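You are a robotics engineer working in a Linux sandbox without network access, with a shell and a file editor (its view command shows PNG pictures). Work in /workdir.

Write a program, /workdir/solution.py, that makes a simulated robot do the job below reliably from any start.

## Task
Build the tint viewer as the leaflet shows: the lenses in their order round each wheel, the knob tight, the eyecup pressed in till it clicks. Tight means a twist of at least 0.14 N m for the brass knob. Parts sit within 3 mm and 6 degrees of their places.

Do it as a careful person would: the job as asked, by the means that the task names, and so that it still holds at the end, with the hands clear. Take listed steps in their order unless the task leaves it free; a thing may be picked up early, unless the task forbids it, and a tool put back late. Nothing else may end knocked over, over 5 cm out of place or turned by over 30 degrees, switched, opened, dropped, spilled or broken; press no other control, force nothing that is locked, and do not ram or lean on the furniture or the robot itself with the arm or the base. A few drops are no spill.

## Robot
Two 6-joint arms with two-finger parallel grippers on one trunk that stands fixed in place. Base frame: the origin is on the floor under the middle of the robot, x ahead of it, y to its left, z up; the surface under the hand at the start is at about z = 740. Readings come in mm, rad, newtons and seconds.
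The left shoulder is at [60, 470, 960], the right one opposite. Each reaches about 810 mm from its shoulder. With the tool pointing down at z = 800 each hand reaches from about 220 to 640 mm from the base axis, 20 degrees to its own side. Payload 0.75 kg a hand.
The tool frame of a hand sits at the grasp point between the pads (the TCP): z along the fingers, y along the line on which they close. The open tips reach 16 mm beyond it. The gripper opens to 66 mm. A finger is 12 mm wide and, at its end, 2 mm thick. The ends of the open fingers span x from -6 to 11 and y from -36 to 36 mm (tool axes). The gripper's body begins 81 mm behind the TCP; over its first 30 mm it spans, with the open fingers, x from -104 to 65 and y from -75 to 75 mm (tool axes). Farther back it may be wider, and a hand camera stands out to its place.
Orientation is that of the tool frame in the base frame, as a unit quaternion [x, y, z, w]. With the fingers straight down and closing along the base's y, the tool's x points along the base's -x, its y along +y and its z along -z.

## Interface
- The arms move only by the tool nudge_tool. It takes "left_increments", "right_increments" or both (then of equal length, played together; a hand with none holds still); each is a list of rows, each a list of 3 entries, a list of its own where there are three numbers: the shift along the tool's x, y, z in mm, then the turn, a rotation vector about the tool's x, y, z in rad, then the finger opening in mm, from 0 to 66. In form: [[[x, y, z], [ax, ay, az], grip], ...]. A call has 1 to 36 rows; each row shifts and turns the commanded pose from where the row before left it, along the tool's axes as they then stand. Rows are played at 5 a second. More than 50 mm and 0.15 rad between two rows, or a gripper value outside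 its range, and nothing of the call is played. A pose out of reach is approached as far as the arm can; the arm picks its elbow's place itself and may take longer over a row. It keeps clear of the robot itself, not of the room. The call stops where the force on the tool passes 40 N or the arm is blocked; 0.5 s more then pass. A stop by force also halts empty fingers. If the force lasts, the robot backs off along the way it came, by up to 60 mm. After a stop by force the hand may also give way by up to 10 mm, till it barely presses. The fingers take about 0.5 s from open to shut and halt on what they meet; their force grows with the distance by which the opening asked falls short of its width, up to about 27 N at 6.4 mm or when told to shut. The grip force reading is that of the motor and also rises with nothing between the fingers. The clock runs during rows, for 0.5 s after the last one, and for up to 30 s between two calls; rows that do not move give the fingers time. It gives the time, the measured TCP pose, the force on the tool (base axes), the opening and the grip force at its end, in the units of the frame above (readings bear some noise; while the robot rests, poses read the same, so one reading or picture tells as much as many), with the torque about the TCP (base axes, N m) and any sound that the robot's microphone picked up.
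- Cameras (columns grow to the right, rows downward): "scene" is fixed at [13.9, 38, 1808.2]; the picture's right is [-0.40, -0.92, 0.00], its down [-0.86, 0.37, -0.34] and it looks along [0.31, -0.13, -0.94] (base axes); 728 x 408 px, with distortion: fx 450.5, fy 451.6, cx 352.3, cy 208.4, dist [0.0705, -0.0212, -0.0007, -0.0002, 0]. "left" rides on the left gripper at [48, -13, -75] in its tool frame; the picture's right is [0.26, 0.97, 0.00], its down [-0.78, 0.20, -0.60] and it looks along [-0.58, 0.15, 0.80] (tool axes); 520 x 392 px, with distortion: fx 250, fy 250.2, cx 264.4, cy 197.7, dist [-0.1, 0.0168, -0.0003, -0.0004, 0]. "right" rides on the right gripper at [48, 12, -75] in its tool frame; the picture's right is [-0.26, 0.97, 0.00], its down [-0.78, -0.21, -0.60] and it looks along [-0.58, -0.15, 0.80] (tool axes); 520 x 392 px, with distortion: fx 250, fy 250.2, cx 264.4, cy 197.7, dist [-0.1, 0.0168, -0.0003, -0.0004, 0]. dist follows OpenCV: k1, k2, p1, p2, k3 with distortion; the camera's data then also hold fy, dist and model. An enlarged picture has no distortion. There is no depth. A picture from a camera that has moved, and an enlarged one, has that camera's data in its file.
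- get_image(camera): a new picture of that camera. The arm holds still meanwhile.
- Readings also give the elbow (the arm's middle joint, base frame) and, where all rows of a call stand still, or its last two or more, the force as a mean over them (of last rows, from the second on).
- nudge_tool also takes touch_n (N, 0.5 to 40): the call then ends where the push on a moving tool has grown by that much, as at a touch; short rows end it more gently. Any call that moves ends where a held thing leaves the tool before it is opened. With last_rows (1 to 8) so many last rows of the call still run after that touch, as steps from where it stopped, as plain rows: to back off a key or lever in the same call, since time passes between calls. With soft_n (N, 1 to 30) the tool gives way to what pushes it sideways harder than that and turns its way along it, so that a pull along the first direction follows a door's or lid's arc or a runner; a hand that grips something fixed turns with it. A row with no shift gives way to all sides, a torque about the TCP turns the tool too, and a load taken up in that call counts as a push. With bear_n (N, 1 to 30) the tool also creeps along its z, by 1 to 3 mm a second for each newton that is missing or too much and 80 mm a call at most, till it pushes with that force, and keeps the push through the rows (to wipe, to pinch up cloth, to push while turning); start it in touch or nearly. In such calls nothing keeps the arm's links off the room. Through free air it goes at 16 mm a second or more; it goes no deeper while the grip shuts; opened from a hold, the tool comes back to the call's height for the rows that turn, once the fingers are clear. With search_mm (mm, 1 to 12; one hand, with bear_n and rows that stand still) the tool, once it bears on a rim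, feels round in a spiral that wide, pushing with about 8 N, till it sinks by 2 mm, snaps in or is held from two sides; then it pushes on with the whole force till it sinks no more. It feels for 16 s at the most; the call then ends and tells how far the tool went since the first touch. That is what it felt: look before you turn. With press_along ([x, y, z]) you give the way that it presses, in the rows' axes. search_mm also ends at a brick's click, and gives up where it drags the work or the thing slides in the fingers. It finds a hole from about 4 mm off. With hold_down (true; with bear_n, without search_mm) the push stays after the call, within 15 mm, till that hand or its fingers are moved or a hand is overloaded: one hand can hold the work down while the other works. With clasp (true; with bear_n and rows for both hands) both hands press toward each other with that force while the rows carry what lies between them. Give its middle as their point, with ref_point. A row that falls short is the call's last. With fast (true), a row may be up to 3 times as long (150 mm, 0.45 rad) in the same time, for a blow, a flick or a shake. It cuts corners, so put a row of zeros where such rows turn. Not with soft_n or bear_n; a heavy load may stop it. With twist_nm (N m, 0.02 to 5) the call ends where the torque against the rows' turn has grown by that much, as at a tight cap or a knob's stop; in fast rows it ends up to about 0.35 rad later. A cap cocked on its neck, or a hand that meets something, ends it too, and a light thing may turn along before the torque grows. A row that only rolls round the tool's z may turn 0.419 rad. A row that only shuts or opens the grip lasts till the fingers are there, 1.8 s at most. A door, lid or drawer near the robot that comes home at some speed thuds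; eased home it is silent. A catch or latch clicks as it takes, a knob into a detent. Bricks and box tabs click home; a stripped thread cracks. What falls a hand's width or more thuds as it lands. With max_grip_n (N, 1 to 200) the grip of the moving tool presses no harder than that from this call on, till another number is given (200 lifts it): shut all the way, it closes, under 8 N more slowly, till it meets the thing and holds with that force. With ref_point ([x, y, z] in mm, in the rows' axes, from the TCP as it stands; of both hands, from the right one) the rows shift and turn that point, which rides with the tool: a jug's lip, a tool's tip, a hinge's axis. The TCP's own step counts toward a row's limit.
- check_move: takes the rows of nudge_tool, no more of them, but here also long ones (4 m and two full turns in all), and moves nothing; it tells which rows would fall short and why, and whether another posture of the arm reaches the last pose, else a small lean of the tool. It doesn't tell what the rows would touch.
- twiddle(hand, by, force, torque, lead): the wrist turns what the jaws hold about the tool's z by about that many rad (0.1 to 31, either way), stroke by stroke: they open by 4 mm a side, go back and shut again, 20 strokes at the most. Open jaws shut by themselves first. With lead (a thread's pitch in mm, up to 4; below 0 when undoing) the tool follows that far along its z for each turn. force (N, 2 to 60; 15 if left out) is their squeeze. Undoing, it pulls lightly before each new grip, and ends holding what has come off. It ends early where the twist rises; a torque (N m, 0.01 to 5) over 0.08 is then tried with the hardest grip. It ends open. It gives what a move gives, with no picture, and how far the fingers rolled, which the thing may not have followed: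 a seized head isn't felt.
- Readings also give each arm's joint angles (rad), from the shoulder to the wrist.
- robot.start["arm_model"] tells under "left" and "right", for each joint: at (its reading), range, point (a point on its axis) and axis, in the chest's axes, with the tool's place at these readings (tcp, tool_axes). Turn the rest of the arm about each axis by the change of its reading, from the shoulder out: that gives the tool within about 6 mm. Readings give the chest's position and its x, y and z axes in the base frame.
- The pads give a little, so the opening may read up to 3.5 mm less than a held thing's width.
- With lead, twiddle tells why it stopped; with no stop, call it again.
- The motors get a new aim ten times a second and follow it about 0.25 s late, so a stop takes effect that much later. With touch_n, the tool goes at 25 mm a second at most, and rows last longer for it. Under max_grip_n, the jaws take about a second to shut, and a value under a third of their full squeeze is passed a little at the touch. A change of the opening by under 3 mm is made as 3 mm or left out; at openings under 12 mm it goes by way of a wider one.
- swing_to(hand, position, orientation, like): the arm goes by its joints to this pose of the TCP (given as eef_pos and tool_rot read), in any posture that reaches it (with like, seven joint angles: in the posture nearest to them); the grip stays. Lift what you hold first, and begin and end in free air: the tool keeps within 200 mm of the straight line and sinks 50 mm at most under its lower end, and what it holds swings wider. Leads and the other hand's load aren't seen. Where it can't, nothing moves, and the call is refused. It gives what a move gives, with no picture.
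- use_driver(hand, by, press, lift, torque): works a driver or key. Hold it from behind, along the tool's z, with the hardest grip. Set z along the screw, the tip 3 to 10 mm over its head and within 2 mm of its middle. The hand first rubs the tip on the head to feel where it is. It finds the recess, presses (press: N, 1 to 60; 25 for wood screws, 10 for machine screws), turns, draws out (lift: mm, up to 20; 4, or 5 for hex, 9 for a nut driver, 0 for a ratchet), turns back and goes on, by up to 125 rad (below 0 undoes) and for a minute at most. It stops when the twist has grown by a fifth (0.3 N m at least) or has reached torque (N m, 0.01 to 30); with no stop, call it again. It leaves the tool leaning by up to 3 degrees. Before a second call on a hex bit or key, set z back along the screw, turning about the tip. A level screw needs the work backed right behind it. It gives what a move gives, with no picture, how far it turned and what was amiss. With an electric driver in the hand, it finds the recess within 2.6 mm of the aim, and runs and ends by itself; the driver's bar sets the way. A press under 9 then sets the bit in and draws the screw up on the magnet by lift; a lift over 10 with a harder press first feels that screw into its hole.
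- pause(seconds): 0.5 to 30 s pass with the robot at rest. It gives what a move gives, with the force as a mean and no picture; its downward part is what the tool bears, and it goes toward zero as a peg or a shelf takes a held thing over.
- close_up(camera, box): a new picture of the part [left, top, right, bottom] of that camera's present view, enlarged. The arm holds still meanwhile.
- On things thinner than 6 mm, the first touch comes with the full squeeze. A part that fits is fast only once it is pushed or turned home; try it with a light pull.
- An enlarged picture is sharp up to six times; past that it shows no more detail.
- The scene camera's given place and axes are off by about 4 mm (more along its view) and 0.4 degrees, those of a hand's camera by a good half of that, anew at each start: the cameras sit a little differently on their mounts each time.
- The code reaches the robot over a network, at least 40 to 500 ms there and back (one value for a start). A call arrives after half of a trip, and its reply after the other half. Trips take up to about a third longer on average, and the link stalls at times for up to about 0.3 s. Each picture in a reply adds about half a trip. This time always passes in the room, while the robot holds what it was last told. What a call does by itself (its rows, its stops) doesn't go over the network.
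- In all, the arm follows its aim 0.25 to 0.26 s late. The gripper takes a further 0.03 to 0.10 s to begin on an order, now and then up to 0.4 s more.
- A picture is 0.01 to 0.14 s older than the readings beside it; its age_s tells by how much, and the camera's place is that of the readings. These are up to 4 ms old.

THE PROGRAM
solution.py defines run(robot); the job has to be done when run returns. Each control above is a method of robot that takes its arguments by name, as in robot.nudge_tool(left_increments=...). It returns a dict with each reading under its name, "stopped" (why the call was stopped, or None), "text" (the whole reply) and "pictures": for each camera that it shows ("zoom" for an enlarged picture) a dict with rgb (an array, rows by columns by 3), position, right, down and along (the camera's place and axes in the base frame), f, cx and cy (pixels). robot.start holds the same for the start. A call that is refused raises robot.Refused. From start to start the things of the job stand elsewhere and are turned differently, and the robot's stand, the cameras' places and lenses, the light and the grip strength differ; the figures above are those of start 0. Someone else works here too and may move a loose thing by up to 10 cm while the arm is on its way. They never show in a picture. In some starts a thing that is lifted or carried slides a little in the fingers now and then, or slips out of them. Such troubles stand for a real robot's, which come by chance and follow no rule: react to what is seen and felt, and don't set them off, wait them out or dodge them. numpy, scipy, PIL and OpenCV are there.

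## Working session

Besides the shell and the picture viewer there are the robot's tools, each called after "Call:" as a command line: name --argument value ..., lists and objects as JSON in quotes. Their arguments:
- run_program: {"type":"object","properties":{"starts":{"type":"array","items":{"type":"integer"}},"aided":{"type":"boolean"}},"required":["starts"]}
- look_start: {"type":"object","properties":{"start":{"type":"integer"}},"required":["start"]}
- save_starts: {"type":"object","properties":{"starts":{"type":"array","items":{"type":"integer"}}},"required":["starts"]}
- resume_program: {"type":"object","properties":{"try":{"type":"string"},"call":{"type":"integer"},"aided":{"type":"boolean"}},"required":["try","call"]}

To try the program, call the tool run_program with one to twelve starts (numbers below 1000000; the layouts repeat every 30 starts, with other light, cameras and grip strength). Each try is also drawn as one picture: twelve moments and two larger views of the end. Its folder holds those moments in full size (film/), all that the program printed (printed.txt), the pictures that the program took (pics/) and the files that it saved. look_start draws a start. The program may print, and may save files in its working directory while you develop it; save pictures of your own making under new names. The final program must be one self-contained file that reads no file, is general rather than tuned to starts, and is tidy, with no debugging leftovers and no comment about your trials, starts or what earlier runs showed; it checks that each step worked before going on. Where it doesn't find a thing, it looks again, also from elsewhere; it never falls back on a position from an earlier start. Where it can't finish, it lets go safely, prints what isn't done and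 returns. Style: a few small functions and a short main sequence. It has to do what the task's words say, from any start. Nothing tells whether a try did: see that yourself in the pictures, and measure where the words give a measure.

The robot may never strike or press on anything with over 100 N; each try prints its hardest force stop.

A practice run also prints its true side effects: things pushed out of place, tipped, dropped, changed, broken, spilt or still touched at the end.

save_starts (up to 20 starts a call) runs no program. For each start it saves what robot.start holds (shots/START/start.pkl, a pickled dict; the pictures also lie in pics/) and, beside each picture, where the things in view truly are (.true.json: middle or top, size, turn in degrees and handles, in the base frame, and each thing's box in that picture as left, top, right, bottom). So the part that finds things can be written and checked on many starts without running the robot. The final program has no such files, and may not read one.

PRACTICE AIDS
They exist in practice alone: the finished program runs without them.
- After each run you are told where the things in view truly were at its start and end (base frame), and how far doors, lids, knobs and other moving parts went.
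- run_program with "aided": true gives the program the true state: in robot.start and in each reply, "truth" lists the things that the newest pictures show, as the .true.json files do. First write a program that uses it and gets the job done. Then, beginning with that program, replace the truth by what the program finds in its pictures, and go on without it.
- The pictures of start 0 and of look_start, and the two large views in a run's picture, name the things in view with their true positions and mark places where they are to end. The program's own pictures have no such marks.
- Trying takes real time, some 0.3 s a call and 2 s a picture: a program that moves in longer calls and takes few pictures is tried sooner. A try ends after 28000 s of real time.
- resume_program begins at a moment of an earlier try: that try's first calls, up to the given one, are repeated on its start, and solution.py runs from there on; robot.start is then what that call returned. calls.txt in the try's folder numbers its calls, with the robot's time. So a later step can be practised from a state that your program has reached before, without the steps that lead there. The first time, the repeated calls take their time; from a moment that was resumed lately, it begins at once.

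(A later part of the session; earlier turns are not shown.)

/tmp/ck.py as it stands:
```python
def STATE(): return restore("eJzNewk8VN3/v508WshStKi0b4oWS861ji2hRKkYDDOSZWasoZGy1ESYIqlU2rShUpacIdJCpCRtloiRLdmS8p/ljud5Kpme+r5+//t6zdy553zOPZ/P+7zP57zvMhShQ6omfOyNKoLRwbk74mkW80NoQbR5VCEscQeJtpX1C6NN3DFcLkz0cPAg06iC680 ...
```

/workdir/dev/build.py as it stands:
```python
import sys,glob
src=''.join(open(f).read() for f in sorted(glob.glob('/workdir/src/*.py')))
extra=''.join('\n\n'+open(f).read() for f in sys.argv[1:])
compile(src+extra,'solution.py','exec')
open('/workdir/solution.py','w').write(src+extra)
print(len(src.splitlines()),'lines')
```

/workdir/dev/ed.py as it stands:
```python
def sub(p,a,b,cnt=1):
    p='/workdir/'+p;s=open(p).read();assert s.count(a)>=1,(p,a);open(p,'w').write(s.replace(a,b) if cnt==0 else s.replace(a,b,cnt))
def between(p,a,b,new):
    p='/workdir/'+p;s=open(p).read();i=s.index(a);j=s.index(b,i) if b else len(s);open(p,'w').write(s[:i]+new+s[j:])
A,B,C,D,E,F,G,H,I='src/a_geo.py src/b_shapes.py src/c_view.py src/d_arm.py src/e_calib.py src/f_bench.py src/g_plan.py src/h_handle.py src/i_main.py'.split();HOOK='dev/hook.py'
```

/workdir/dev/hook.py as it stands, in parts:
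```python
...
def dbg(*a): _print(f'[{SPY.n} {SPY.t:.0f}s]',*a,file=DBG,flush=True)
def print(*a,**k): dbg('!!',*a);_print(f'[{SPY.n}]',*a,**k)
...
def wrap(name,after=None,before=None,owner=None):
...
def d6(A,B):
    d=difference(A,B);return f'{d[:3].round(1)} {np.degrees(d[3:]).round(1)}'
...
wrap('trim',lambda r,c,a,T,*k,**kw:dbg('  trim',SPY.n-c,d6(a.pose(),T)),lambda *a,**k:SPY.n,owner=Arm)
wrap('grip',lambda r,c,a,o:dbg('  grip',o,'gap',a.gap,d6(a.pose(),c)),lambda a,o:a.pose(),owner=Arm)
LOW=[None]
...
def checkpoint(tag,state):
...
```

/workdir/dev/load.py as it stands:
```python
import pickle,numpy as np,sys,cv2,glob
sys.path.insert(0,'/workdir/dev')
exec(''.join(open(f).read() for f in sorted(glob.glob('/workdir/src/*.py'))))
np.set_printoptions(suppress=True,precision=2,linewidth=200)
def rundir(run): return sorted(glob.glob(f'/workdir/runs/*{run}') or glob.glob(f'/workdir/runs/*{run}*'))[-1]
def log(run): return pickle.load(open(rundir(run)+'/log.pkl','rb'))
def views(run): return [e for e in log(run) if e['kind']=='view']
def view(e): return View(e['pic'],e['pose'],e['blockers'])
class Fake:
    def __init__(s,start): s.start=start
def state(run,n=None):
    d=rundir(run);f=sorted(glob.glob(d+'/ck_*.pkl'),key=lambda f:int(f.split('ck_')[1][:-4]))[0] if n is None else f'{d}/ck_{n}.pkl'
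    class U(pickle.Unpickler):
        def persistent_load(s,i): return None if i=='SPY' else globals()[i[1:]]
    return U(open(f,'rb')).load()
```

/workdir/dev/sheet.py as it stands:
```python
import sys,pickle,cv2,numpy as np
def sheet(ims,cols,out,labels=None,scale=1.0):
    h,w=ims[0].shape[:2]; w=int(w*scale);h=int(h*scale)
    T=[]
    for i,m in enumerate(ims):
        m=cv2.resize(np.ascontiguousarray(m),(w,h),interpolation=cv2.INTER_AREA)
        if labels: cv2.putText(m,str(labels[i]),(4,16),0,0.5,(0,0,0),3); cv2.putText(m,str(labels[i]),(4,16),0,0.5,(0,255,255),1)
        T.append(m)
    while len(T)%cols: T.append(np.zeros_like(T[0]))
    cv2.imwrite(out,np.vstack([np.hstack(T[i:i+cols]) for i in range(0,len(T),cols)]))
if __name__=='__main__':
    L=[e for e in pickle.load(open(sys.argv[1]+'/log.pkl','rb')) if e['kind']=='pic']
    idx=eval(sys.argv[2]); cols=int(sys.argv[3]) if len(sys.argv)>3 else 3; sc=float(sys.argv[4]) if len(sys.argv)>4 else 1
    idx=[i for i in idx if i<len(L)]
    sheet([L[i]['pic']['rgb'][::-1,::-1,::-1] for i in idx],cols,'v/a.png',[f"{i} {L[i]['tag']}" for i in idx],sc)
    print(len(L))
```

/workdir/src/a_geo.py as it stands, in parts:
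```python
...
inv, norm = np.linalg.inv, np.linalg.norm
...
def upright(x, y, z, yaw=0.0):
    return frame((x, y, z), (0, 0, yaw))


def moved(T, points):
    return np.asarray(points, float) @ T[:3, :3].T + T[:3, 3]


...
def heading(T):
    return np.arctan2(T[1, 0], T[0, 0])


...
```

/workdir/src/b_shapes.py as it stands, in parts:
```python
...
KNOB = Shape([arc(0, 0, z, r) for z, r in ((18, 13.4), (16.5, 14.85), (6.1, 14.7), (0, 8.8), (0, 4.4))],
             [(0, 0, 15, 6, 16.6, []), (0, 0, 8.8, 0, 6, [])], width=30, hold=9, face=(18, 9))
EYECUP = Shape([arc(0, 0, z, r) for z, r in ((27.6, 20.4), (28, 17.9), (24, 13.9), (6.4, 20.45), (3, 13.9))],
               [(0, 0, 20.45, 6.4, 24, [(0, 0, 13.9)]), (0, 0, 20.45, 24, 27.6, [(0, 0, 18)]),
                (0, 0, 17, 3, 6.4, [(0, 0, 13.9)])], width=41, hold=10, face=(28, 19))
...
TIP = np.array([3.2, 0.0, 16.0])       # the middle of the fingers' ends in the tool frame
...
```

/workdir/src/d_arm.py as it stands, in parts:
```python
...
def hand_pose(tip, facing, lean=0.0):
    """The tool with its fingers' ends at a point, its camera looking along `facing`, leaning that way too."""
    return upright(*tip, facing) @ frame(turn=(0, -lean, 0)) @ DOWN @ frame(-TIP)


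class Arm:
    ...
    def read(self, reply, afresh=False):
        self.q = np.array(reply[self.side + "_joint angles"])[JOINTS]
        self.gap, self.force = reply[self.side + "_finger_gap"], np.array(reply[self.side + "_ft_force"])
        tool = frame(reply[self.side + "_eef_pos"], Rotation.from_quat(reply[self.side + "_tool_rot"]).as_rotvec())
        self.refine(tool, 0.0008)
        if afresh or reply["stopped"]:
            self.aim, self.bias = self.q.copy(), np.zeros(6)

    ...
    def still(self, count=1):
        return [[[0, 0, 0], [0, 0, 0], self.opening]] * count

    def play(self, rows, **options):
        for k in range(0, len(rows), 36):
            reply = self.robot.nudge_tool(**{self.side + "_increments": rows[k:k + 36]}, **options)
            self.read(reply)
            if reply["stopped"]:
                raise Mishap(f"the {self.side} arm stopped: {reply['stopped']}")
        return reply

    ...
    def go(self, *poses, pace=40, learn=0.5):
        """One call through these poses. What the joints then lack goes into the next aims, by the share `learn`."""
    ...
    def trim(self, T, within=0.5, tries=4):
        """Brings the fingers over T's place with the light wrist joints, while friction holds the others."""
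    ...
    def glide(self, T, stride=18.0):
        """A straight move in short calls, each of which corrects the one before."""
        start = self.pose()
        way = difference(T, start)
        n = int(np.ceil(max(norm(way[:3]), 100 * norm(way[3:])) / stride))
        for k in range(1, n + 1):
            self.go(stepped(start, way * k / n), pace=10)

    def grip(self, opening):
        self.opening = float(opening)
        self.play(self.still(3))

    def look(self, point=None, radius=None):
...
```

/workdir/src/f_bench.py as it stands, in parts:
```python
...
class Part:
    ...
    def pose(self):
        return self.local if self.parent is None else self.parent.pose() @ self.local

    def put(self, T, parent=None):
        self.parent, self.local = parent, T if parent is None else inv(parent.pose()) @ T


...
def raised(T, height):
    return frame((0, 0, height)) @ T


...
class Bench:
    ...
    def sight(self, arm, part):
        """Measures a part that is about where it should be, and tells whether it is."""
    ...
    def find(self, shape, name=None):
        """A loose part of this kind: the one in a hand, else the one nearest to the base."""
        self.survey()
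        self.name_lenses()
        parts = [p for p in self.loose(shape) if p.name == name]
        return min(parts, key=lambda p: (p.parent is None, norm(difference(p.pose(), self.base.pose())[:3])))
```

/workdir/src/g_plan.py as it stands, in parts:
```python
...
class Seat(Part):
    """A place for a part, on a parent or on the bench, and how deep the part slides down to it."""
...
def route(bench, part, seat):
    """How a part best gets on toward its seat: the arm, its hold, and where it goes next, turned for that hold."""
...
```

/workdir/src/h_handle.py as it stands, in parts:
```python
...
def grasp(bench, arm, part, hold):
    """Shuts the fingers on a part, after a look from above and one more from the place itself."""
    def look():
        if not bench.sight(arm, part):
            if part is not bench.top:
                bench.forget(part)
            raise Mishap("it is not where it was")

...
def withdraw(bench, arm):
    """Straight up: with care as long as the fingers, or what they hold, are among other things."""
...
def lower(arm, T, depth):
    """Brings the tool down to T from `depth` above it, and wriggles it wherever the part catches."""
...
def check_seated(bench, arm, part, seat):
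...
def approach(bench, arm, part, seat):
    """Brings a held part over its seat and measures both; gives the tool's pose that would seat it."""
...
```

Call:
resume_program --try "020_start3" --call 727

```text
start 3: the program ran to its end; ended at 1350 s after 34 calls; force stops 0; side effects: none; picture: runs/021_start3/film.png
truly, at the start (base frame, mm): tint viewer base middle [520.0, -65.0, 787.0], turned -84.0 degrees; white spacer middle [339.0, 84.0, 755.0], turned -90.0 degrees; white spacer middle [409.0, 84.0, 755.0], turned -90.0 degrees; white spacer middle [339.0, -244.0, 755.0], turned -90.0 degrees; lens wheel middle [533.0, 230.0, 754.0], turned -90.0 degrees; red tint lens middle [407.0, -374.0, 752.0], turned -90.0 degrees; orange tint lens middle [337.0, 282.0, 752.0], turned -90.0 degrees; yellow tint lens middle [337.0, -306.0, 752.0], turned -90.0 degrees; green tint lens middle [407.0, 146.0, 752.0], turned -90.0 degrees; brown tint lens middle [337.0, 214.0, 752.0], turned -90.0 degrees; grey tint lens middle [399.0, -452.0, 752.0], turned 118.0 degrees; lens wheel middle [533.0, -390.0, 754.0], turned -90.0 degrees; blue tint lens middle [407.0, 282.0, 752.0], turned -90.0 degrees; teal tint lens middle [337.0, -442.0, 752.0], turned -90.0 degrees; cream tint lens middle [407.0, 214.0, 752.0], turned -90.0 degrees; pink tint lens middle [407.0, -306.0, 752.0], turned -90.0 degrees
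truly, at the end (base frame, mm): tint viewer base middle [368.0, -67.0, 787.0], turned -83.0 degrees; lens wheel middle [348.0, -69.0, 773.0], turned -81.0 degrees; yellow tint lens middle [382.0, -112.0, 771.0], turned 5.0 degrees; green tint lens middle [401.0, -61.0, 771.0], turned -22.0 degrees; grey tint lens middle [314.0, -28.0, 771.0], turned -143.0 degrees; lens wheel middle [348.0, -69.0, 799.0], turned -84.0 degrees; blue tint lens middle [294.0, -76.0, 797.0], turned -151.0 degrees; teal tint lens middle [326.0, -119.0, 797.0], turned -176.0 degrees; cream tint lens middle [379.0, -113.0, 797.0], turned -163.0 degrees; pink tint lens middle [401.0, -64.0, 797.0], turned -108.0 degrees; purple tint lens middle [370.0, -21.0, 797.0], turned -21.0 degrees; black tint lens middle [316.0, -26.0, 797.0], turned -101.0 degrees; blue bridge plate middle [394.0, -64.0, 819.0], turned -83.0 degrees; brass knob middle [348.0, -69.0, 831.0], turned -67.0 degrees; black eyecup middle [483.0, -263.0, 759.0], turned -122.0 degrees; bridge tray middle [458.0, 183.0, 747.0], turned -90.0 degrees
[761] real 872 s, cpu 2 s
```

```bash
cd /workdir && cut -c1-420 runs/021_start3/dbg.txt | head -50; python3 dev/show.py 021_start3 "range(2,10)" 4 0.75 raw
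```

```text
[727 0s] route right lean 0.0 facing 30 48 from [ 409. -244.  745.] to [356. -55. 823.] 
[730 1057s]   sight KNOB [-0.3 -0.7 -0.3] [ 0. -0. -0.] 0.89
[735 1063s]   trim 0 [ 0.1 -0.7 -0. ] [-0.  -0.1  0.3]
[736 1063s]   sight KNOB [ 0.3  0.2 -0.6] [0. 0. 0.] 0.87
[737 1065s]   grip 0 gap 29.2 [ 0.2  0.1 -0.2] [-0.1 -0.  -0.1]
[740 1070s]   hold [ 0.8 -0.5  0.2] [-0.  -0.   0.4] 0.87 gap 29.2
[741 1070s]   sight BRIDGE [ 1.3 -0.9  0.7] [-0.   0.   0.1] 0.56
[741 1070s] == checkpoint knob over
[745 1075s]   trim 3 [-0.3 -0.2 -2.4] [-0.1  0.3  0.2]
[747 1076s] knob 14 [ 0.3  1.7 13.8] [ 0.3 -0.1  0.1] [ 3.3  3.9 -1.4]
[748 1077s] knob 12 [-1.  -0.1 11. ] [ 0. -0.  0.] [ 2.2  2.5 -0.8]
[749 1078s] knob 10 [-0.7  0.4  8.6] [-0.1  0.1  0.1] [-2.9 -2.9 -1.3]
[750 1080s] knob 8 [-0.3  0.9  7.2] [ 0.1 -0.1  0. ] [ 1.4  2.4 -1.2]
[751 1081s] knob 6 [-0.5  0.5  6.5] [ 0.1 -0.1  0.1] [0.8 2.4 4.8]
[752 1082s] knob 4 [-0.6  0.4  6.5] [ 0.  -0.   0.1] [-1.  -1.4  1.7]
[753 1082s] == checkpoint knob on
[754 1145s]   TEXT fingers rolled: 18.326 ['fingers rolled', 'strokes']
[754 1145s]   TEXT strokes: 7 ['fingers rolled', 'strokes']
[754 1145s] twiddle [-0.2  1.7  5.1] [   0.7    0.4 -147.3] [-1.1 -1.1 -1.3] [-0.01, -0.01, 0.0] {'stopped': None, 't': 1145.4, 'fingers rolled': 18.326, 'strokes': 7}
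[756 1218s]   TEXT fingers rolled: 12.566 ['fingers rolled', 'strokes']
[756 1218s]   TEXT strokes: 5 ['fingers rolled', 'strokes']
[756 1218s] twiddle [ -5.   -4.7 -10.4] [   0.5    1.4 -153.1] [2.2 4.8 1.1] [-0.05, -0.03, 0.05] {'stopped': None, 't': 1218.3, 'fingers rolled': 12.566, 'strokes': 5}
[758 1312s]   TEXT fingers rolled: 7.889 ['fingers rolled', 'strokes']
[758 1312s]   TEXT strokes: 5 ['fingers rolled', 'strokes']
[758 1312s] twiddle [ 2.2 -0.7 -0.5] [  0.4   0.  -14.7] [0.2 0.1 0.1] [-0.05, 0.04, -0.02] {'stopped': None, 't': 1312.0, 'fingers rolled': 7.889, 'strokes': 5}
[760 1350s]   STOP twiddle the twist at the wrist rose to the torque asked for
[760 1350s]   TEXT fingers rolled: 3.63 ['fingers rolled', 'strokes']
[760 1350s]   TEXT strokes: 5 ['fingers rolled', 'strokes']
[760 1350s]   TEXT stopped: the twist at the wrist rose to the torque asked for ['fingers rolled', 'strokes']
[760 1350s] twiddle [  0.  -12.3  -9.8] [  0.1   0.3 -39.2] [-1.   0.   0.7] [0.09, -0.03, -0.02] {'stopped': 'the twist at the wrist rose to the torque asked for', 't': 1349.6, 'fingers rolled': 3.63, 'strokes': 5}
[761 1350s] !! real 872 s, cpu 2 s
10
```

View /workdir/v/a.png

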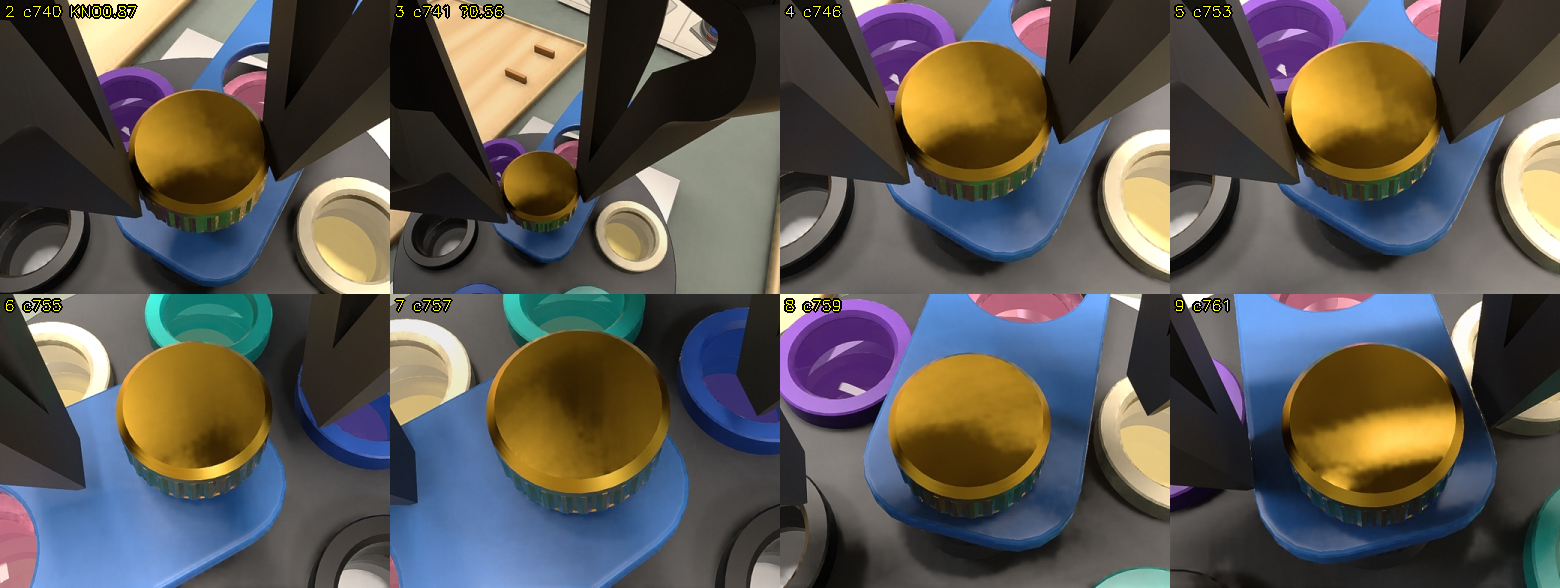

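```bash
cd /workdir
python3 - <<'E'
exec(open('/workdir/dev/ed.py').read())
sub(D,'''        self.gap, self.force = reply[self.side + "_finger_gap"], np.array(reply[self.side + "_ft_force"])
''','''        self.gap, self.force = reply[self.side + "_finger_gap"], np.array(reply[self.side + "_ft_force"])
        self.twist = reply[self.side + "_torque"][2]
''')
sub(D,'''    def grip(self, opening):
        self.opening = float(opening)
        self.play(self.still(3))
''','''    def roll(self, angle, step=0.4):
        """Turns the last joint alone, clockwise as the hand sees it."""
        n = int(np.ceil(abs(angle) / step))
        self.aim = self.aim + (0, 0, 0, 0, 0, angle * np.sign(self.axes[5] @ self.home[:3, 2]))
        self.play([[[0, 0, 0], [0, 0, angle / n], self.opening]] * n)

    def grip(self, opening, force=200):
        self.opening = float(opening)
        self.play(self.still(3), max_grip_n=force)
''')
sub(HOOK,"wrap('grip',lambda r,c,a,o:dbg('  grip',o,'gap',a.gap,d6(a.pose(),c)),lambda a,o:a.pose(),owner=Arm)","wrap('grip',lambda r,c,a,o,*k:dbg('  grip',o,'gap',a.gap,d6(a.pose(),c)),lambda a,o,*k:a.pose(),owner=Arm)")
E
cat > /tmp/t.py <<'E'
def test(robot):
    bench,res=STATE();bridge=res[-1]
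    knob=bench.find(KNOB);knob.put(raised(knob.pose(),-6));seat=Seat(bridge,upright(-54,0,6),13)
    arm,hold,stop=route(bench,knob,seat);grasp(bench,arm,knob,hold);withdraw(bench,arm)
    T=approach(bench,arm,knob,stop)
    lower(arm,raised(T,6),8)
    def st(tag): dbg(tag,d6(arm.pose(),T),'q6 %.3f lag %.3f'%(arm.q[5],arm.aim[5]-arm.q[5]),'twist',arm.twist,arm.force,'gap',arm.gap,SPY.last[arm.side+'_finger_force'])
    sg=np.sign(arm.axes[5]@arm.home[:3,2]);dbg('sign',sg,arm.limits[5])
    arm.roll(-2.6-sg*arm.q[5]);st('back');arm.grip(0,8);st('light')
    hold=hand_pose((-TIP[0],0,KNOB.hold),0)
    for k in range(9):
        for j in range(2):
            arm.roll(2.6,0.3);st('roll')
        if abs(arm.twist)>0.1: break
        arm.grip(40);knob.put(knob.pose());arm.roll(-5.2);st('back');bench.sight(arm,knob);dbg('knob at',(inv(bench.top.pose())@knob.pose())[:3,3])
        P=upright(*knob.pose()[:3,3],heading(arm.pose()@inv(hold)))@hold
        arm.go(P,pace=10,learn=0.3);arm.trim(P,0.8,2);arm.grip(0,8);knob.put(knob.pose(),arm);arm.go(raised(arm.pose(),-2),pace=10,learn=0);st('held')
    arm.grip(40);st('open');arm.roll(-1.5);st('back');arm.grip(0);st('shut')
    for k in range(25):
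        arm.roll(0.03);st('tight')
        if abs(arm.twist)>0.24: break
    arm.grip(40);st('open');knob.put(knob.pose());withdraw(bench,arm);check_seated(bench,arm,knob,stop)
    checkpoint('knob done',(bench,res+[knob]))
    cup=bench.find(EYECUP);seat=Seat(bridge,upright(0,0,0),7)
    arm,hold,stop=route(bench,cup,seat);grasp(bench,arm,cup,hold);withdraw(bench,arm)
    T=approach(bench,arm,cup,stop)
    arm.glide(raised(T,10));arm.trim(raised(T,10))
    for h in (7,4,1,-2,-5,-9,-13,-18,-24,-30,-36):
        r=arm.go(raised(T,h),pace=10,learn=0);st(f'press {h}')
        if h in (1,-13,-36) or r.get('heard'): arm.look(moved(cup.pose(),(0,0,10)),40)
        if r.get('heard'): break
E
python3 dev/build.py dev/hook.py /tmp/ck.py /tmp/t.py
```

```text
1273 lines
```

Call:
resume_program --try "020_start3" --call 727

```text
start 3: the program ran to its end; ended at 1085 s after 26 calls; force stops 0; side effects: none; picture: runs/022_start3/film.png
truly, at the start (base frame, mm): tint viewer base middle [520.0, -65.0, 787.0], turned -84.0 degrees; white spacer middle [339.0, 84.0, 755.0], turned -90.0 degrees; white spacer middle [409.0, 84.0, 755.0], turned -90.0 degrees; white spacer middle [339.0, -244.0, 755.0], turned -90.0 degrees; lens wheel middle [533.0, 230.0, 754.0], turned -90.0 degrees; red tint lens middle [407.0, -374.0, 752.0], turned -90.0 degrees; orange tint lens middle [337.0, 282.0, 752.0], turned -90.0 degrees; yellow tint lens middle [337.0, -306.0, 752.0], turned -90.0 degrees; green tint lens middle [407.0, 146.0, 752.0], turned -90.0 degrees; brown tint lens middle [337.0, 214.0, 752.0], turned -90.0 degrees; grey tint lens middle [399.0, -452.0, 752.0], turned 118.0 degrees; lens wheel middle [533.0, -390.0, 754.0], turned -90.0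 degrees; blue tint lens middle [407.0, 282.0, 752.0], turned -90.0 degrees; teal tint lens middle [337.0, -442.0, 752.0], turned -90.0 degrees; cream tint lens middle [407.0, 214.0, 752.0], turned -90.0 degrees; pink tint lens middle [407.0, -306.0, 752.0], turned -90.0 degrees
truly, at the end (base frame, mm): tint viewer base middle [379.0, -47.0, 787.0], turned -87.0 degrees; lens wheel middle [359.0, -48.0, 773.0], turned -84.0 degrees; yellow tint lens middle [390.0, -92.0, 771.0], turned 2.0 degrees; green tint lens middle [413.0, -43.0, 771.0], turned -25.0 degrees; grey tint lens middle [327.0, -5.0, 771.0], turned -147.0 degrees; lens wheel middle [359.0, -48.0, 799.0], turned -87.0 degrees; blue tint lens middle [305.0, -51.0, 797.0], turned -154.0 degrees; teal tint lens middle [334.0, -96.0, 797.0], turned -180.0 degrees; cream tint lens middle [388.0, -94.0, 797.0], turned -166.0 degrees; pink tint lens middle [412.0, -46.0, 797.0], turned -111.0 degrees; purple tint lens middle [384.0, 0.0, 797.0], turned -24.0 degrees; black tint lens middle [329.0, -3.0, 797.0], turned -105.0 degrees; blue bridge plate middle [405.0, -46.0, 819.0], turned -87.0 degrees; brass knob middle [359.0, -48.0, 839.0], turned -69.0 degrees; black eyecup middle [483.0, -263.0, 759.0], turned -122.0 degrees; bridge tray middle [458.0, 183.0, 747.0], turned -90.0 degrees
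[753] Traceback (most recent call last):
  File "solution.py", line 1358, in run
    try: (globals().get('test') or (resume if 'STATE' in globals() else _run))(SPY)
         ~~~~~~~~~~~~~~~~~~~~~~~~~~~~~~~~~~~~~~~~~~~~~~~~~~~~~~~~~~~~~~~~~~~~~^^^^^
  File "solution.py", line 1392, in test
    arm.roll(-2.6-sg*arm.q[5]);st('back');arm.grip(0,8);st('light')
    ~~~~~~~~^^^^^^^^^^^^^^^^^^
  File "solution.py", line 518, in roll
    self.play([[[0, 0, 0], [0, 0, angle / n], self.opening]] * n)
    ~~~~~~~~~^^^^^^^^^^^^^^^^^^^^^^^^^^^^^^^^^^^^^^^^^^^^^^^^^^^^
  File "solution.py", line 1317, in g
    r=f(*a,**k)
  File "solution.py", line 475, in play
    raise Mishap(f"the {self.side} arm stopped: {reply['stopped']}")
<run_path>.Mishap: the right arm stopped: stopped in row 5 (right hand): the held thing left the tool; the commanded pose is now the measured one

[753] real 46 s, cpu 1 s
```

```bash
cd /workdir && cut -c1-300 runs/022_start3/dbg.txt | head -20; python3 - <<'E'
exec(open('/workdir/dev/load.py').read())
for e in log('022_start3'):
    if e['kind']=='call' and 744<=e['n'] and 't' in e['r']:
        r=e['r'];print(e['n'],e['args'],r['t'],r['right_eef_pos'],r['right_finger_gap'],r['right_finger_force'],r['right_ft_force'],r['right_torque'],r['right_joint angles'])
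E
```

```text
[727 0s] route right lean 0.0 facing 30 48 from [ 409. -244.  745.] to [356. -55. 823.] 
[730 1057s]   sight KNOB [-0.2 -0.6 -0.5] [ 0. -0. -0.] 0.89
[738 1067s]   trim 3 [-0.7 -0.4 -0.3] [ 0.   0.2 -0.1]
[739 1067s]   sight KNOB [ 0.1  0.2 -0.2] [ 0.  0. -0.] 0.87
[740 1068s]   grip 0 gap 29.2 [ 0.2  0.2 -0.5] [ 0.  -0.   0.1]
[743 1073s]   hold [ 0.5 -0.  -0.7] [ 0.  -0.   0.1] 0.85 gap 29.2
[744 1073s]   sight BRIDGE [ 1.4 -0.6 -0.6] [-0.   0.  -0.5] 0.55
[749 1079s]   trim 4 [ 0.6  0.7 -0.9] [ 0.1 -0.3  0. ]
[752 1083s]   lower 11>10.2(1.0) 5>6.0(0.8) -1>1.6(0.2) -2>1.6(0.1) | [-0.1 -0.1  1.6] [ 0.2 -0.   0.1]
[752 1083s] sign 1.0 [-3.05  3.05]
[753 1085s]   STOP nudge_tool stopped in row 5 (right hand): the held thing left the tool; the commanded pose is now the measured one
[753 1085s]   TEXT stopped in row 5 (right hand): the held thing left the tool; the commanded pose is now the measured one ['stopped in row 5 (right hand)']
[753 1085s] !! Traceback (most recent call last):
  File "solution.py", line 1358, in run
    try: (globals().get('test') or (resume if 'STATE' in globals() else _run))(SPY)
         ~~~~~~~~~~~~~~~~~~~~~~~~~~~~~~~~~~~~~~~~~~~~~~~~~~~~~~~~~~~~~~~~~~~~~^^^^^
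  File "solution.py", line 1392, in test
    arm.roll(-2.6-sg*arm.q[5]);st('back');arm.grip(0,8);st('light')
    ~~~~~~~~^^^^^^^^^^^^^^^^^^
  File "solution.py", line 518, in roll
745 {'right_increments': 3} 1074.7 [357.1, -52.1, 861.3] 29.2 32.9 [1.2, 0.7, 1.0] [-0.08, 0.01, -0.04] [0.976, 0.649, 0.0, 1.267, -0.063, 1.216, 0.103]
746 {'right_increments': 3} 1075.8 [355.7, -54.1, 861.3] 29.2 33.1 [0.0, -0.6, -0.4] [0.0, 0.01, 0.0] [0.976, 0.649, 0.0, 1.267, -0.063, 1.229, 0.103]
747 {'right_increments': 3} 1077.0 [356.3, -53.1, 861.3] 29.2 33.4 [-0.5, -0.5, -1.0] [-0.07, 0.04, 0.01] [0.976, 0.649, 0.0, 1.267, -0.063, 1.223, 0.112]
748 {'right_increments': 3} 1078.2 [357.1, -51.9, 861.3] 29.2 32.7 [-0.5, 0.6, -0.5] [-0.09, 0.04, -0.02] [0.976, 0.649, 0.0, 1.267, -0.063, 1.216, 0.108]
749 {'right_increments': 3} 1079.3 [356.8, -51.7, 861.2] 29.2 32.7 [0.4, 0.6, -1.0] [0.06, -0.03, -0.01] [0.976, 0.649, 0.0, 1.269, -0.063, 1.215, 0.108]
750 {'right_increments': 3} 1080.5 [355.4, -52.1, 857.1] 29.2 32.7 [0.3, 0.4, -0.4] [-0.06, 0.05, 0.0] [0.976, 0.653, 0.0, 1.278, -0.058, 1.204, 0.108]
751 {'right_increments': 3} 1081.7 [355.9, -52.5, 852.7] 29.2 33.1 [-0.8, -1.6, 6.0] [-0.09, 0.11, -0.04] [0.976, 0.658, 0.0, 1.283, -0.059, 1.194, 0.108]
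752 {'right_increments': 3} 1082.8 [356.0, -52.5, 852.7] 29.2 33.1 [-3.5, -4.2, 7.3] [-0.07, 0.07, -0.04] [0.976, 0.658, 0.0, 1.283, -0.059, 1.194, 0.105]
753 {'right_increments': 7} 1084.8 [371.0, -62.2, 851.0] 0.0 25.6 [-0.1, -0.4, 0.1] [-0.03, 0.0, 0.05] [0.944, 0.665, 0.0, 1.279, -0.072, 1.192, -1.698]
```

View /workdir/runs/022_start3/film.png

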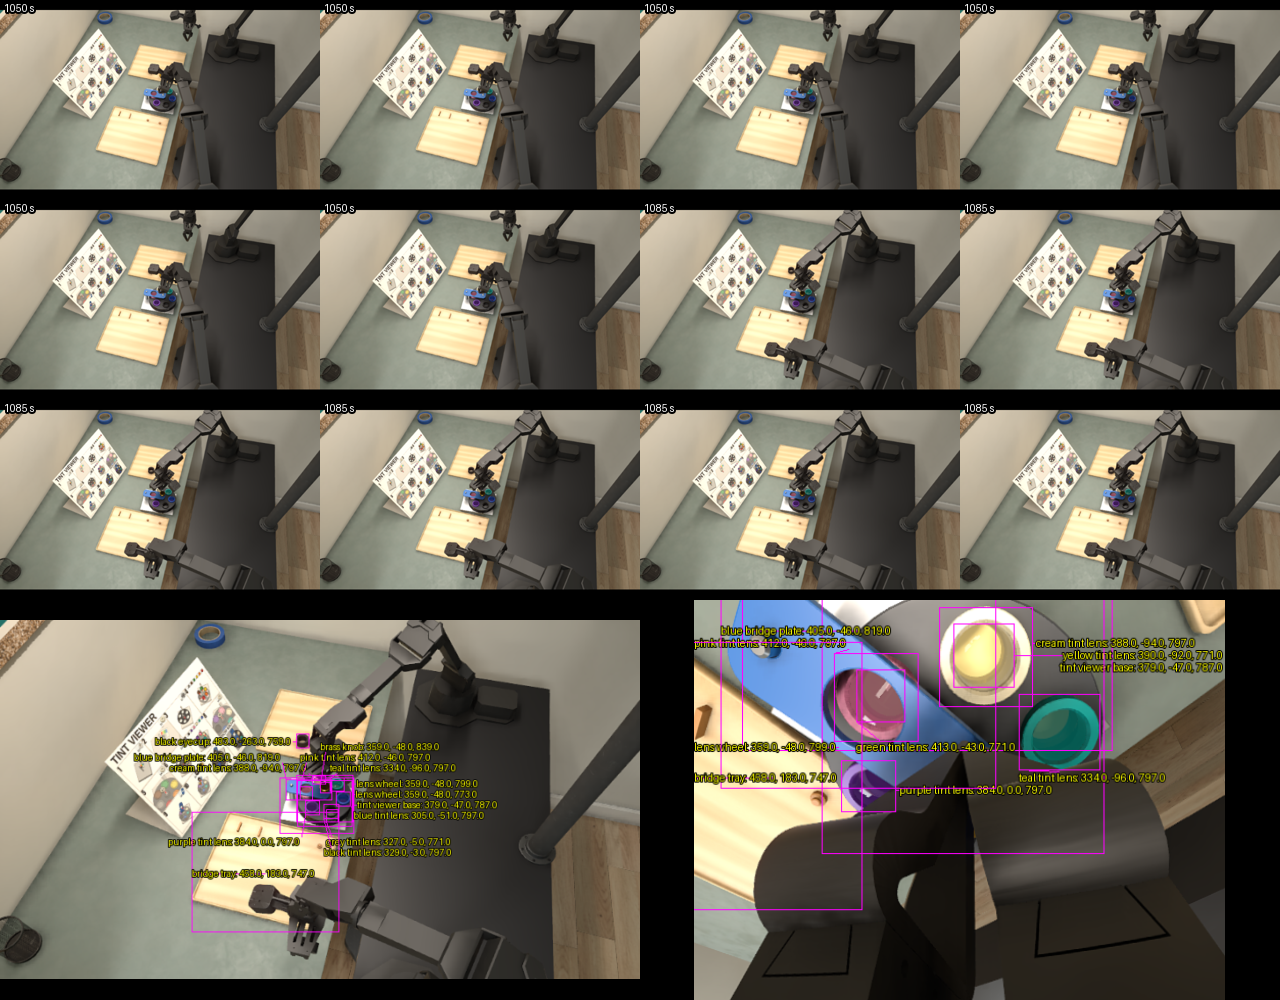

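```bash
cd /workdir && python3 - <<'E'
exec(open('/workdir/dev/ed.py').read())
sub(D,"def roll(self, angle, step=0.4):","def roll(self, angle, step=0.4, **options):")
sub(D,"self.opening]] * n)\n\n    def grip","self.opening]] * n, **options)\n\n    def grip")
s=open('/tmp/t.py').read()
a=s.index("    arm.roll(-2.6");b=s.index("    arm.grip(40);st('open');arm.roll(-1.5)")
s=s[:a]+'''    hold=hand_pose((-TIP[0],0,KNOB.hold),0);arm.grip(0,10)
    for k in range(12):
        try: arm.roll(2.6-sg*arm.q[5],0.3,twist_nm=0.08);st('roll')
        except Mishap: st('stop');break
        arm.grip(40);knob.put(knob.pose());arm.roll(-5.2);st('back');bench.sight(arm,knob);dbg('knob at',(inv(bench.top.pose())@knob.pose())[:3,3])
        P=upright(*knob.pose()[:3,3],heading(arm.pose()@inv(hold)))@hold
        arm.go(P,pace=10,learn=0.3);arm.trim(P,0.8,2);arm.grip(0,10);knob.put(knob.pose(),arm);st('held')
'''+s[b:]
s=s.replace("arm.roll(-1.5);st('back');arm.grip(0);","arm.roll(-0.5 if sg*arm.q[5]>0 else 0.01);st('back');knob.put(knob.pose());bench.sight(arm,knob);P=upright(*knob.pose()[:3,3],heading(arm.pose()@inv(hold)))@hold;arm.go(P,pace=10,learn=0.3);arm.trim(P,0.8,2);arm.grip(0);")
open('/tmp/t.py','w').write(s)
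E
python3 dev/build.py dev/hook.py /tmp/ck.py /tmp/t.py
```

```text
1273 lines
```

Call:
resume_program --try "020_start3" --call 727

```text
start 3: the program ran to its end; ended at 1240 s after 120 calls; force stops 1, the hardest at 46 N; side effects: tint eyecup is still touched; picture: runs/023_start3/film.png
truly, at the start (base frame, mm): tint viewer base middle [520.0, -65.0, 787.0], turned -84.0 degrees; white spacer middle [339.0, 84.0, 755.0], turned -90.0 degrees; white spacer middle [409.0, 84.0, 755.0], turned -90.0 degrees; white spacer middle [339.0, -244.0, 755.0], turned -90.0 degrees; lens wheel middle [533.0, 230.0, 754.0], turned -90.0 degrees; red tint lens middle [407.0, -374.0, 752.0], turned -90.0 degrees; orange tint lens middle [337.0, 282.0, 752.0], turned -90.0 degrees; yellow tint lens middle [337.0, -306.0, 752.0], turned -90.0 degrees; green tint lens middle [407.0, 146.0, 752.0], turned -90.0 degrees; brown tint lens middle [337.0, 214.0, 752.0], turned -90.0 degrees; grey tint lens middle [399.0, -452.0, 752.0], turned 118.0 degrees; lens wheel middle [533.0, -390.0, 754.0], turned -90.0 degrees; blue tint lens middle [407.0, 282.0, 752.0], turned -90.0 degrees; teal tint lens middle [337.0, -442.0, 752.0], turned -90.0 degrees; cream tint lens middle [407.0, 214.0, 752.0], turned -90.0 degrees; pink tint lens middle [407.0, -306.0, 752.0], turned -90.0 degrees
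truly, at the end (base frame, mm): tint viewer base middle [375.0, -54.0, 787.0], turned -87.0 degrees; lens wheel middle [355.0, -55.0, 773.0], turned -85.0 degrees; yellow tint lens middle [387.0, -100.0, 771.0], turned 2.0 degrees; green tint lens middle [409.0, -50.0, 771.0], turned -25.0 degrees; grey tint lens middle [324.0, -11.0, 771.0], turned -147.0 degrees; lens wheel middle [355.0, -55.0, 799.0], turned -87.0 degrees; blue tint lens middle [301.0, -58.0, 797.0], turned -154.0 degrees; teal tint lens middle [330.0, -103.0, 797.0], turned -180.0 degrees; cream tint lens middle [385.0, -101.0, 797.0], turned -166.0 degrees; pink tint lens middle [409.0, -53.0, 797.0], turned -111.0 degrees; purple tint lens middle [380.0, -8.0, 797.0], turned -24.0 degrees; black tint lens middle [326.0, -10.0, 797.0], turned -105.0 degrees; blue bridge plate middle [403.0, -52.0, 819.0], turned -87.0 degrees; brass knob middle [355.0, -56.0, 831.0], turned -67.0 degrees; black eyecup middle [410.0, -52.0, 832.0], turned -113.0 degrees; bridge tray middle [458.0, 183.0, 747.0], turned -90.0 degrees
[847] Traceback (most recent call last):
  File "solution.py", line 1358, in run
    try: (globals().get('test') or (resume if 'STATE' in globals() else _run))(SPY)
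         ~~~~~~~~~~~~~~~~~~~~~~~~~~~~~~~~~~~~~~~~~~~~~~~~~~~~~~~~~~~~~~~~~~~~~^^^^^
  File "solution.py", line 1410, in test
    r=arm.go(raised(T,h),pace=10,learn=0);st(f'press {h}')
  File "solution.py", line 1317, in g
    r=f(*a,**k)
  File "solution.py", line 490, in go
    reply = self.play(rows)
  File "solution.py", line 1317, in g
    r=f(*a,**k)
  File "solution.py", line 475, in play
    raise Mishap(f"the {self.side} arm stopped: {reply['stopped']}")
<run_path>.Mishap: the right arm stopped: stopped in row 3 (right hand): the force on the tool passed its limit at 46 N (the readings are from after the stop); the commanded pose is now the measured one

[847] real 457 s, cpu 4 s
```

```bash
cd /workdir && cut -c1-200 runs/023_start3/dbg.txt | grep -v "^.*  grip\|  trim" | tail -n +6 | head -90
```

```text
[748 1078s]   lower 11>10.4(1.5) 5>6.1(0.1) -1>0.3(0.6) -2>0.3(0.6) | [-0.5  0.3  0.3] [-0.1  0.  -0.1]
[748 1078s] sign 1.0 [-3.05  3.05]
[750 1083s] roll [-0.8 -0.5  4.5] [   0.6    0.9 -142.3] q6 2.580 lag 0.012 twist 0.05 [-1.3 -1.3  0.2] gap 29.4 11.4
[752 1088s] back [-1.  -0.6  3.4] [ -0.6  -1.  154.2] q6 -2.595 lag -0.013 twist 0.0 [-0.6 -0.3 -0.9] gap 39.4 0.0
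[753 1088s]   sight KNOB [-0.1  0.5  2.5] [-0.   0.  -0.1] 0.94
[753 1088s] knob at [-54.38   1.05  11.7 ]
[755 1091s] held [0.1 0.8 2.9] [ -0.    0.1 154.5] q6 -2.602 lag -0.001 twist 0.03 [-0.5 -1.1  4.6] gap 29.7 9.4
[756 1096s] roll [-0.5  0.7  2.4] [  -0.8    0.2 -143.3] q6 2.595 lag 0.004 twist 0.04 [-2.2 -3.2 -0.6] gap 29.7 9.7
[758 1101s] back [-0.1  1.6  2.3] [ -0.    0.1 153.9] q6 -2.590 lag -0.011 twist 0.0 [ 0.3 -0.6 -0.4] gap 39.7 0.0
[759 1101s]   sight KNOB [-0.1  0.5 -0.5] [-0.  -0.  -4.5] 0.88
[759 1101s] knob at [-55.07   1.01  10.52]
[761 1104s] held [-1.3  0.1  4.4] [ -0.1  -0.2 154.4] q6 -2.599 lag -0.000 twist 0.02 [1.  0.7 0. ] gap 29.4 10.3
[762 1109s] roll [-0.9  0.1  4.6] [  -0.1    0.5 -143.3] q6 2.597 lag 0.003 twist 0.07 [ 3.9  5.5 -0.1] gap 29.4 10.2
[764 1114s] back [-1.8 -0.3  4.6] [ -0.    0.1 153.9] q6 -2.590 lag -0.010 twist 0.02 [ 0.2  1.6 -2.2] gap 40.5 0.1
[765 1114s]   sight KNOB [ 0.4  0.2 -1.3] [ 0.  -0.   3.3] 0.9
[765 1114s] knob at [-55.05   0.75   9.41]
[767 1118s] held [-0.1  1.   2.4] [  0.1  -0.3 153.9] q6 -2.594 lag -0.002 twist -0.01 [0.2 0.1 0.3] gap 29.7 9.4
[768 1124s] roll [-0.8  0.1  0.7] [  -0.6    0.3 -142.8] q6 2.587 lag 0.011 twist -0.01 [ 0.  -0.7  0.6] gap 29.4 8.8
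[770 1128s] back [-0.6  1.   0.6] [  0.   -0.1 153.9] q6 -2.592 lag -0.009 twist 0.02 [-0.8 -1.1  0.4] gap 40.5 0.1
[771 1128s]   sight KNOB [-0.1  1.1  1. ] [ 0.  -0.  -0.5] 0.89
[771 1128s] knob at [-54.75   0.37   8.71]
[773 1132s] held [-1.1  0.3  4.1] [ -0.2  -0.3 154.1] q6 -2.594 lag -0.001 twist -0.03 [2.1 3.4 0. ] gap 29.4 9.1
[774 1138s] roll [-1.   0.1  3.9] [  -0.1    0.8 -142.9] q6 2.587 lag 0.012 twist 0.01 [ 4.2  3.9 -0.1] gap 29.4 9.0
[776 1142s] back [-1.5 -0.9  4.1] [ -0.    0.1 154.2] q6 -2.597 lag -0.004 twist 0.0 [-0.8  0.1 -1.7] gap 40.5 0.1
[777 1142s]   sight KNOB [ 0.5  0.6 -0.3] [0.  0.  0.4] 0.88
[777 1142s] knob at [-54.27   0.87   8.01]
[779 1146s] held [1.7 1.4 2. ] [ -0.2  -0.3 154.3] q6 -2.602 lag -0.001 twist 0.04 [-0.4 -3.3 -0.8] gap 29.4 9.0
[780 1153s] roll [-0.6  1.1 -0.3] [  -0.5    0.5 -143. ] q6 2.590 lag 0.009 twist 0.07 [-1.7 -3.6  0.5] gap 29.4 8.4
[782 1158s] back [-0.   2.3 -0.6] [ -0.2  -0.4 154.1] q6 -2.594 lag -0.007 twist 0.02 [1.3 1.3 0.6] gap 40.5 0.1
[783 1158s]   sight KNOB [0.8 2.1 1.1] [-0.   0.   2.5] 0.87
[783 1158s] knob at [-54.09   0.98   6.85]
[785 1162s] held [-0.   0.5  2.2] [ -0.4  -0.4 154.2] q6 -2.595 lag -0.002 twist 0.0 [2.  3.2 0.4] gap 29.7 10.0
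[786 1168s] roll [-1.1  0.7  2.2] [  -0.1    0.6 -142.8] q6 2.588 lag 0.010 twist 0.05 [3.1 2.6 0.1] gap 29.4 8.4
[788 1173s] back [-1.5  1.2  2.4] [  0.   -0.4 154. ] q6 -2.593 lag -0.009 twist -0.01 [1.7 3.7 0. ] gap 40.5 0.1
[789 1173s]   sight KNOB [ 1.1  0.7 -1.4] [-0.  -0.  -0.8] 0.88
[789 1173s] knob at [-54.53   1.09   5.61]
[791 1176s] held [-0.6  0.6 -1.7] [ -0.    0.  154.2] q6 -2.597 lag 0.000 twist -0.04 [-0.6 -2.1  1.4] gap 29.7 9.6
[792 1182s]   STOP nudge_tool stopped in row 16 (right hand): the torque grew by the amount asked; the commanded pose is now the measured one
[792 1182s]   TEXT stopped in row 16 (right hand): the torque grew by the amount asked; the commanded pose is now the measured one ['stopped in row 16 (right hand)']
[792 1182s] stop [-0.3 -0.1 -2.5] [ -0.9   0.5 -93.5] q6 1.725 lag 0.000 twist -0.02 [-0.9 -0.5  1.9] gap 29.4 9.2
[793 1183s] open [-0.2  0.  -2.5] [ -0.8   0.6 -93. ] q6 1.717 lag 0.008 twist -0.02 [ 1.2  1.  -0.6] gap 40.5 0.1
[794 1184s] back [ 0.  -0.7 -2.6] [ -1.1   0.5 -64.4] q6 1.218 lag 0.007 twist 0.01 [ 0.1  0.3 -1.2] gap 40.5 0.1
[795 1184s]   sight KNOB [-0.5  1.1  0.1] [ 0.  -0.   1.8] 0.83
[799 1189s] shut [-0.4 -0.2  0.3] [  0.2   0.2 -64.3] q6 1.220 lag 0.009 twist -0.03 [1.  1.4 0.1] gap 28.9 32.8
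[800 1190s] tight [-0.4 -0.2  0.2] [  0.4   0.3 -64.7] q6 1.227 lag 0.032 twist 0.15 [1.6 1.7 2.2] gap 28.9 33.3
[801 1191s] tight [-0.5 -0.3  0.3] [  0.3   0.1 -66.9] q6 1.267 lag 0.022 twist 0.16 [1.4 2.4 1.1] gap 28.9 33.2
[802 1191s] tight [-0.5 -0.3  0.2] [  0.4   0.2 -68. ] q6 1.285 lag 0.034 twist 0.18 [ 1.4  1.4 -0.6] gap 28.9 33.0
[803 1192s] tight [-0.5 -0.4  0.2] [  0.4   0.3 -69.6] q6 1.312 lag 0.038 twist 0.24 [1.4 0.3 0.6] gap 28.9 33.4
[804 1193s] tight [-0.6 -0.3  0.2] [  0.4   0.3 -71.2] q6 1.342 lag 0.037 twist 0.19 [1.3 2.1 1.9] gap 28.9 32.9
[805 1194s] tight [-0.6 -0.3  0.1] [  0.5   0.3 -73.4] q6 1.379 lag 0.031 twist 0.21 [1.6 1.6 2.5] gap 28.9 32.8
[806 1194s] tight [-1.1 -0.4  0.2] [  0.4   0.4 -74.9] q6 1.405 lag 0.034 twist 0.18 [ 1.3  2.1 -0.3] gap 28.9 32.7
[807 1195s] tight [-1.1 -0.2  0.2] [  0.4   0.4 -76.4] q6 1.431 lag 0.038 twist 0.22 [1.7 2.6 0.1] gap 28.9 33.1
[808 1196s] tight [-1.4 -0.3  0.3] [  0.4   0.5 -78.1] q6 1.460 lag 0.039 twist 0.23 [2.2 3.3 0.6] gap 28.9 33.2
[809 1197s] tight [-1.5 -0.2  0.3] [  0.4   0.2 -79.8] q6 1.495 lag 0.034 twist 0.23 [ 2.8  2.  -1.4] gap 28.9 32.9
[810 1198s] tight [-1.6 -0.1  0.3] [  0.4   0.4 -81.4] q6 1.520 lag 0.040 twist 0.23 [1.9 1.1 0.3] gap 28.9 33.3
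[811 1198s] tight [-1.6  0.   0.3] [  0.5   0.4 -83.1] q6 1.550 lag 0.039 twist 0.23 [ 1.3 -0.3  1.4] gap 28.9 33.0
[812 1199s] tight [-1.6  0.   0.3] [  0.4   0.4 -84.4] q6 1.573 lag 0.046 twist 0.3 [0.5 0.1 1.2] gap 28.9 32.7
[813 1200s] open [-1.6 -1.1  1.1] [  0.1   0.2 -86.8] q6 1.616 lag 0.004 twist 0.01 [-1.1 -2.7 -0.9] gap 40.0 0.0
[816 1203s]   sight KNOB [-1.   0.2 -0.7] [0. 0. 0.] 0.9
[816 1203s] == checkpoint knob done
[816 1203s] route right lean 0.0 facing 30 48 from [ 484. -264.  746.] to [411. -53. 818.] 
[818 1207s]   sight EYECUP [-0.4 -0.5 -0.1] [ 0.  -0.  -0.4] 0.96
[824 1213s]   sight EYECUP [ 0.1  0.2 -0.3] [ 0.  -0.  -0.3] 0.98
[828 1220s]   hold [ 0.7 -0.1  0.1] [ 0.  0. 10.] 0.95 gap 39.4
[829 1220s]   sight BRIDGE [-0.2  0.  -1.2] [0.  0.  0.3] 0.67
[835 1228s] press 7 [-0.6 -1.   8. ] [-0.2  0.2 -0.1] q6 0.177 lag 0.004 twist 0.03 [-3.6 -3.9  0.2] gap 39.4 33.1
[836 1229s] press 4 [0.1 0.1 5.5] [ 0.2 -0.1 -0.1] q6 0.177 lag 0.004 twist 0.02 [0.2 0.5 1. ] gap 39.4 32.5
[837 1231s] press 1 [-0.2 -0.5  2.2] [-0.1  0.  -0.1] q6 0.177 lag 0.004 twist -0.04 [-2.1 -1.9  0.4] gap 39.4 32.8
[839 1232s] press -2 [0.5 0.4 1.8] [ 0.2 -0.2 -0.1] q6 0.176 lag 0.004 twist -0.01 [ 0.1 -0.2 10.9] gap 39.4 32.8
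[840 1233s] press -5 [0.5 0.4 1.8] [ 0.4 -0.4 -0.1] q6 0.177 lag 0.005 twist -0.01 [-2.  -1.8 11.5] gap 39.4 33.0
[841 1234s] press -9 [0.5 0.5 1.9] [ 0.3 -0.3 -0. ] q6 0.176 lag 0.005 twist -0.02 [-4.1 -4.4 12.4] gap 39.4 33.0
[842 1236s] press -13 [0.7 0.8 1.5] [ 0.4 -0.4 -0.1] q6 0.178 lag 0.004 twist 0.0 [-4.2 -6.1 18.7] gap 39.4 32.7
[844 1237s] press -18 [ 1.5  1.2 -0.2] [ 0.7 -0.6 -0.1] q6 0.178 lag 0.002 twist -0.06 [-5.1 -6.8 18.7] gap 39.4 33.0
[845 1238s] press -24 [ 2.   1.8 -2.1] [ 0.8 -0.8 -0.1] q6 0.178 lag 0.003 twist -0.11 [-6.8 -7.7 26.1] gap 39.4 32.8
[846 1239s] press -30 [ 2.1  1.8 -2.2] [ 0.9 -0.8 -0.2] q6 0.178 lag 0.003 twist -0.1 [-10.7 -13.8  27.2] gap 39.4 32.8
[847 1240s]   STOP nudge_tool stopped in row 3 (right hand): the force on the tool passed its limit at 46 N (the readings are from after the stop); the commanded pose is now the measured one
[847 1240s]   TEXT stops so far: 1, the hardest at 46 N ['stops so far', 'stopped in row 3 (right hand)']
[847 1240s]   TEXT stopped in row 3 (right hand): the force on the tool passed its limit at 46 N (the readings are from after the stop); the commanded pose is now the measured one ['stops so far', 'st
[847 1240s] !! Traceback (most recent call last):
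  File "solution.py", line 1358, in run
    try: (globals().get('test') or (resume if 'STATE' in globals() else _run))(SPY)
         ~~~~~~~~~~~~~~~~~~~~~~~~~~~~~~~~~~~~~~~~~~~~~~~~~~~~~~~~~~~~~~~~~~~~~^^^^^
  File "solution.py", line 1410, in test
    r=arm.go(raised(T,h),pace=10,learn=0);st(f'press {h}')
  File "solution.py", line 1317, in g
    r=f(*a,**k)
  File "solution.py", line 490, in go
    reply = self.play(rows)
  File "solution.py", line 1317, in g
    r=f(*a,**k)
```

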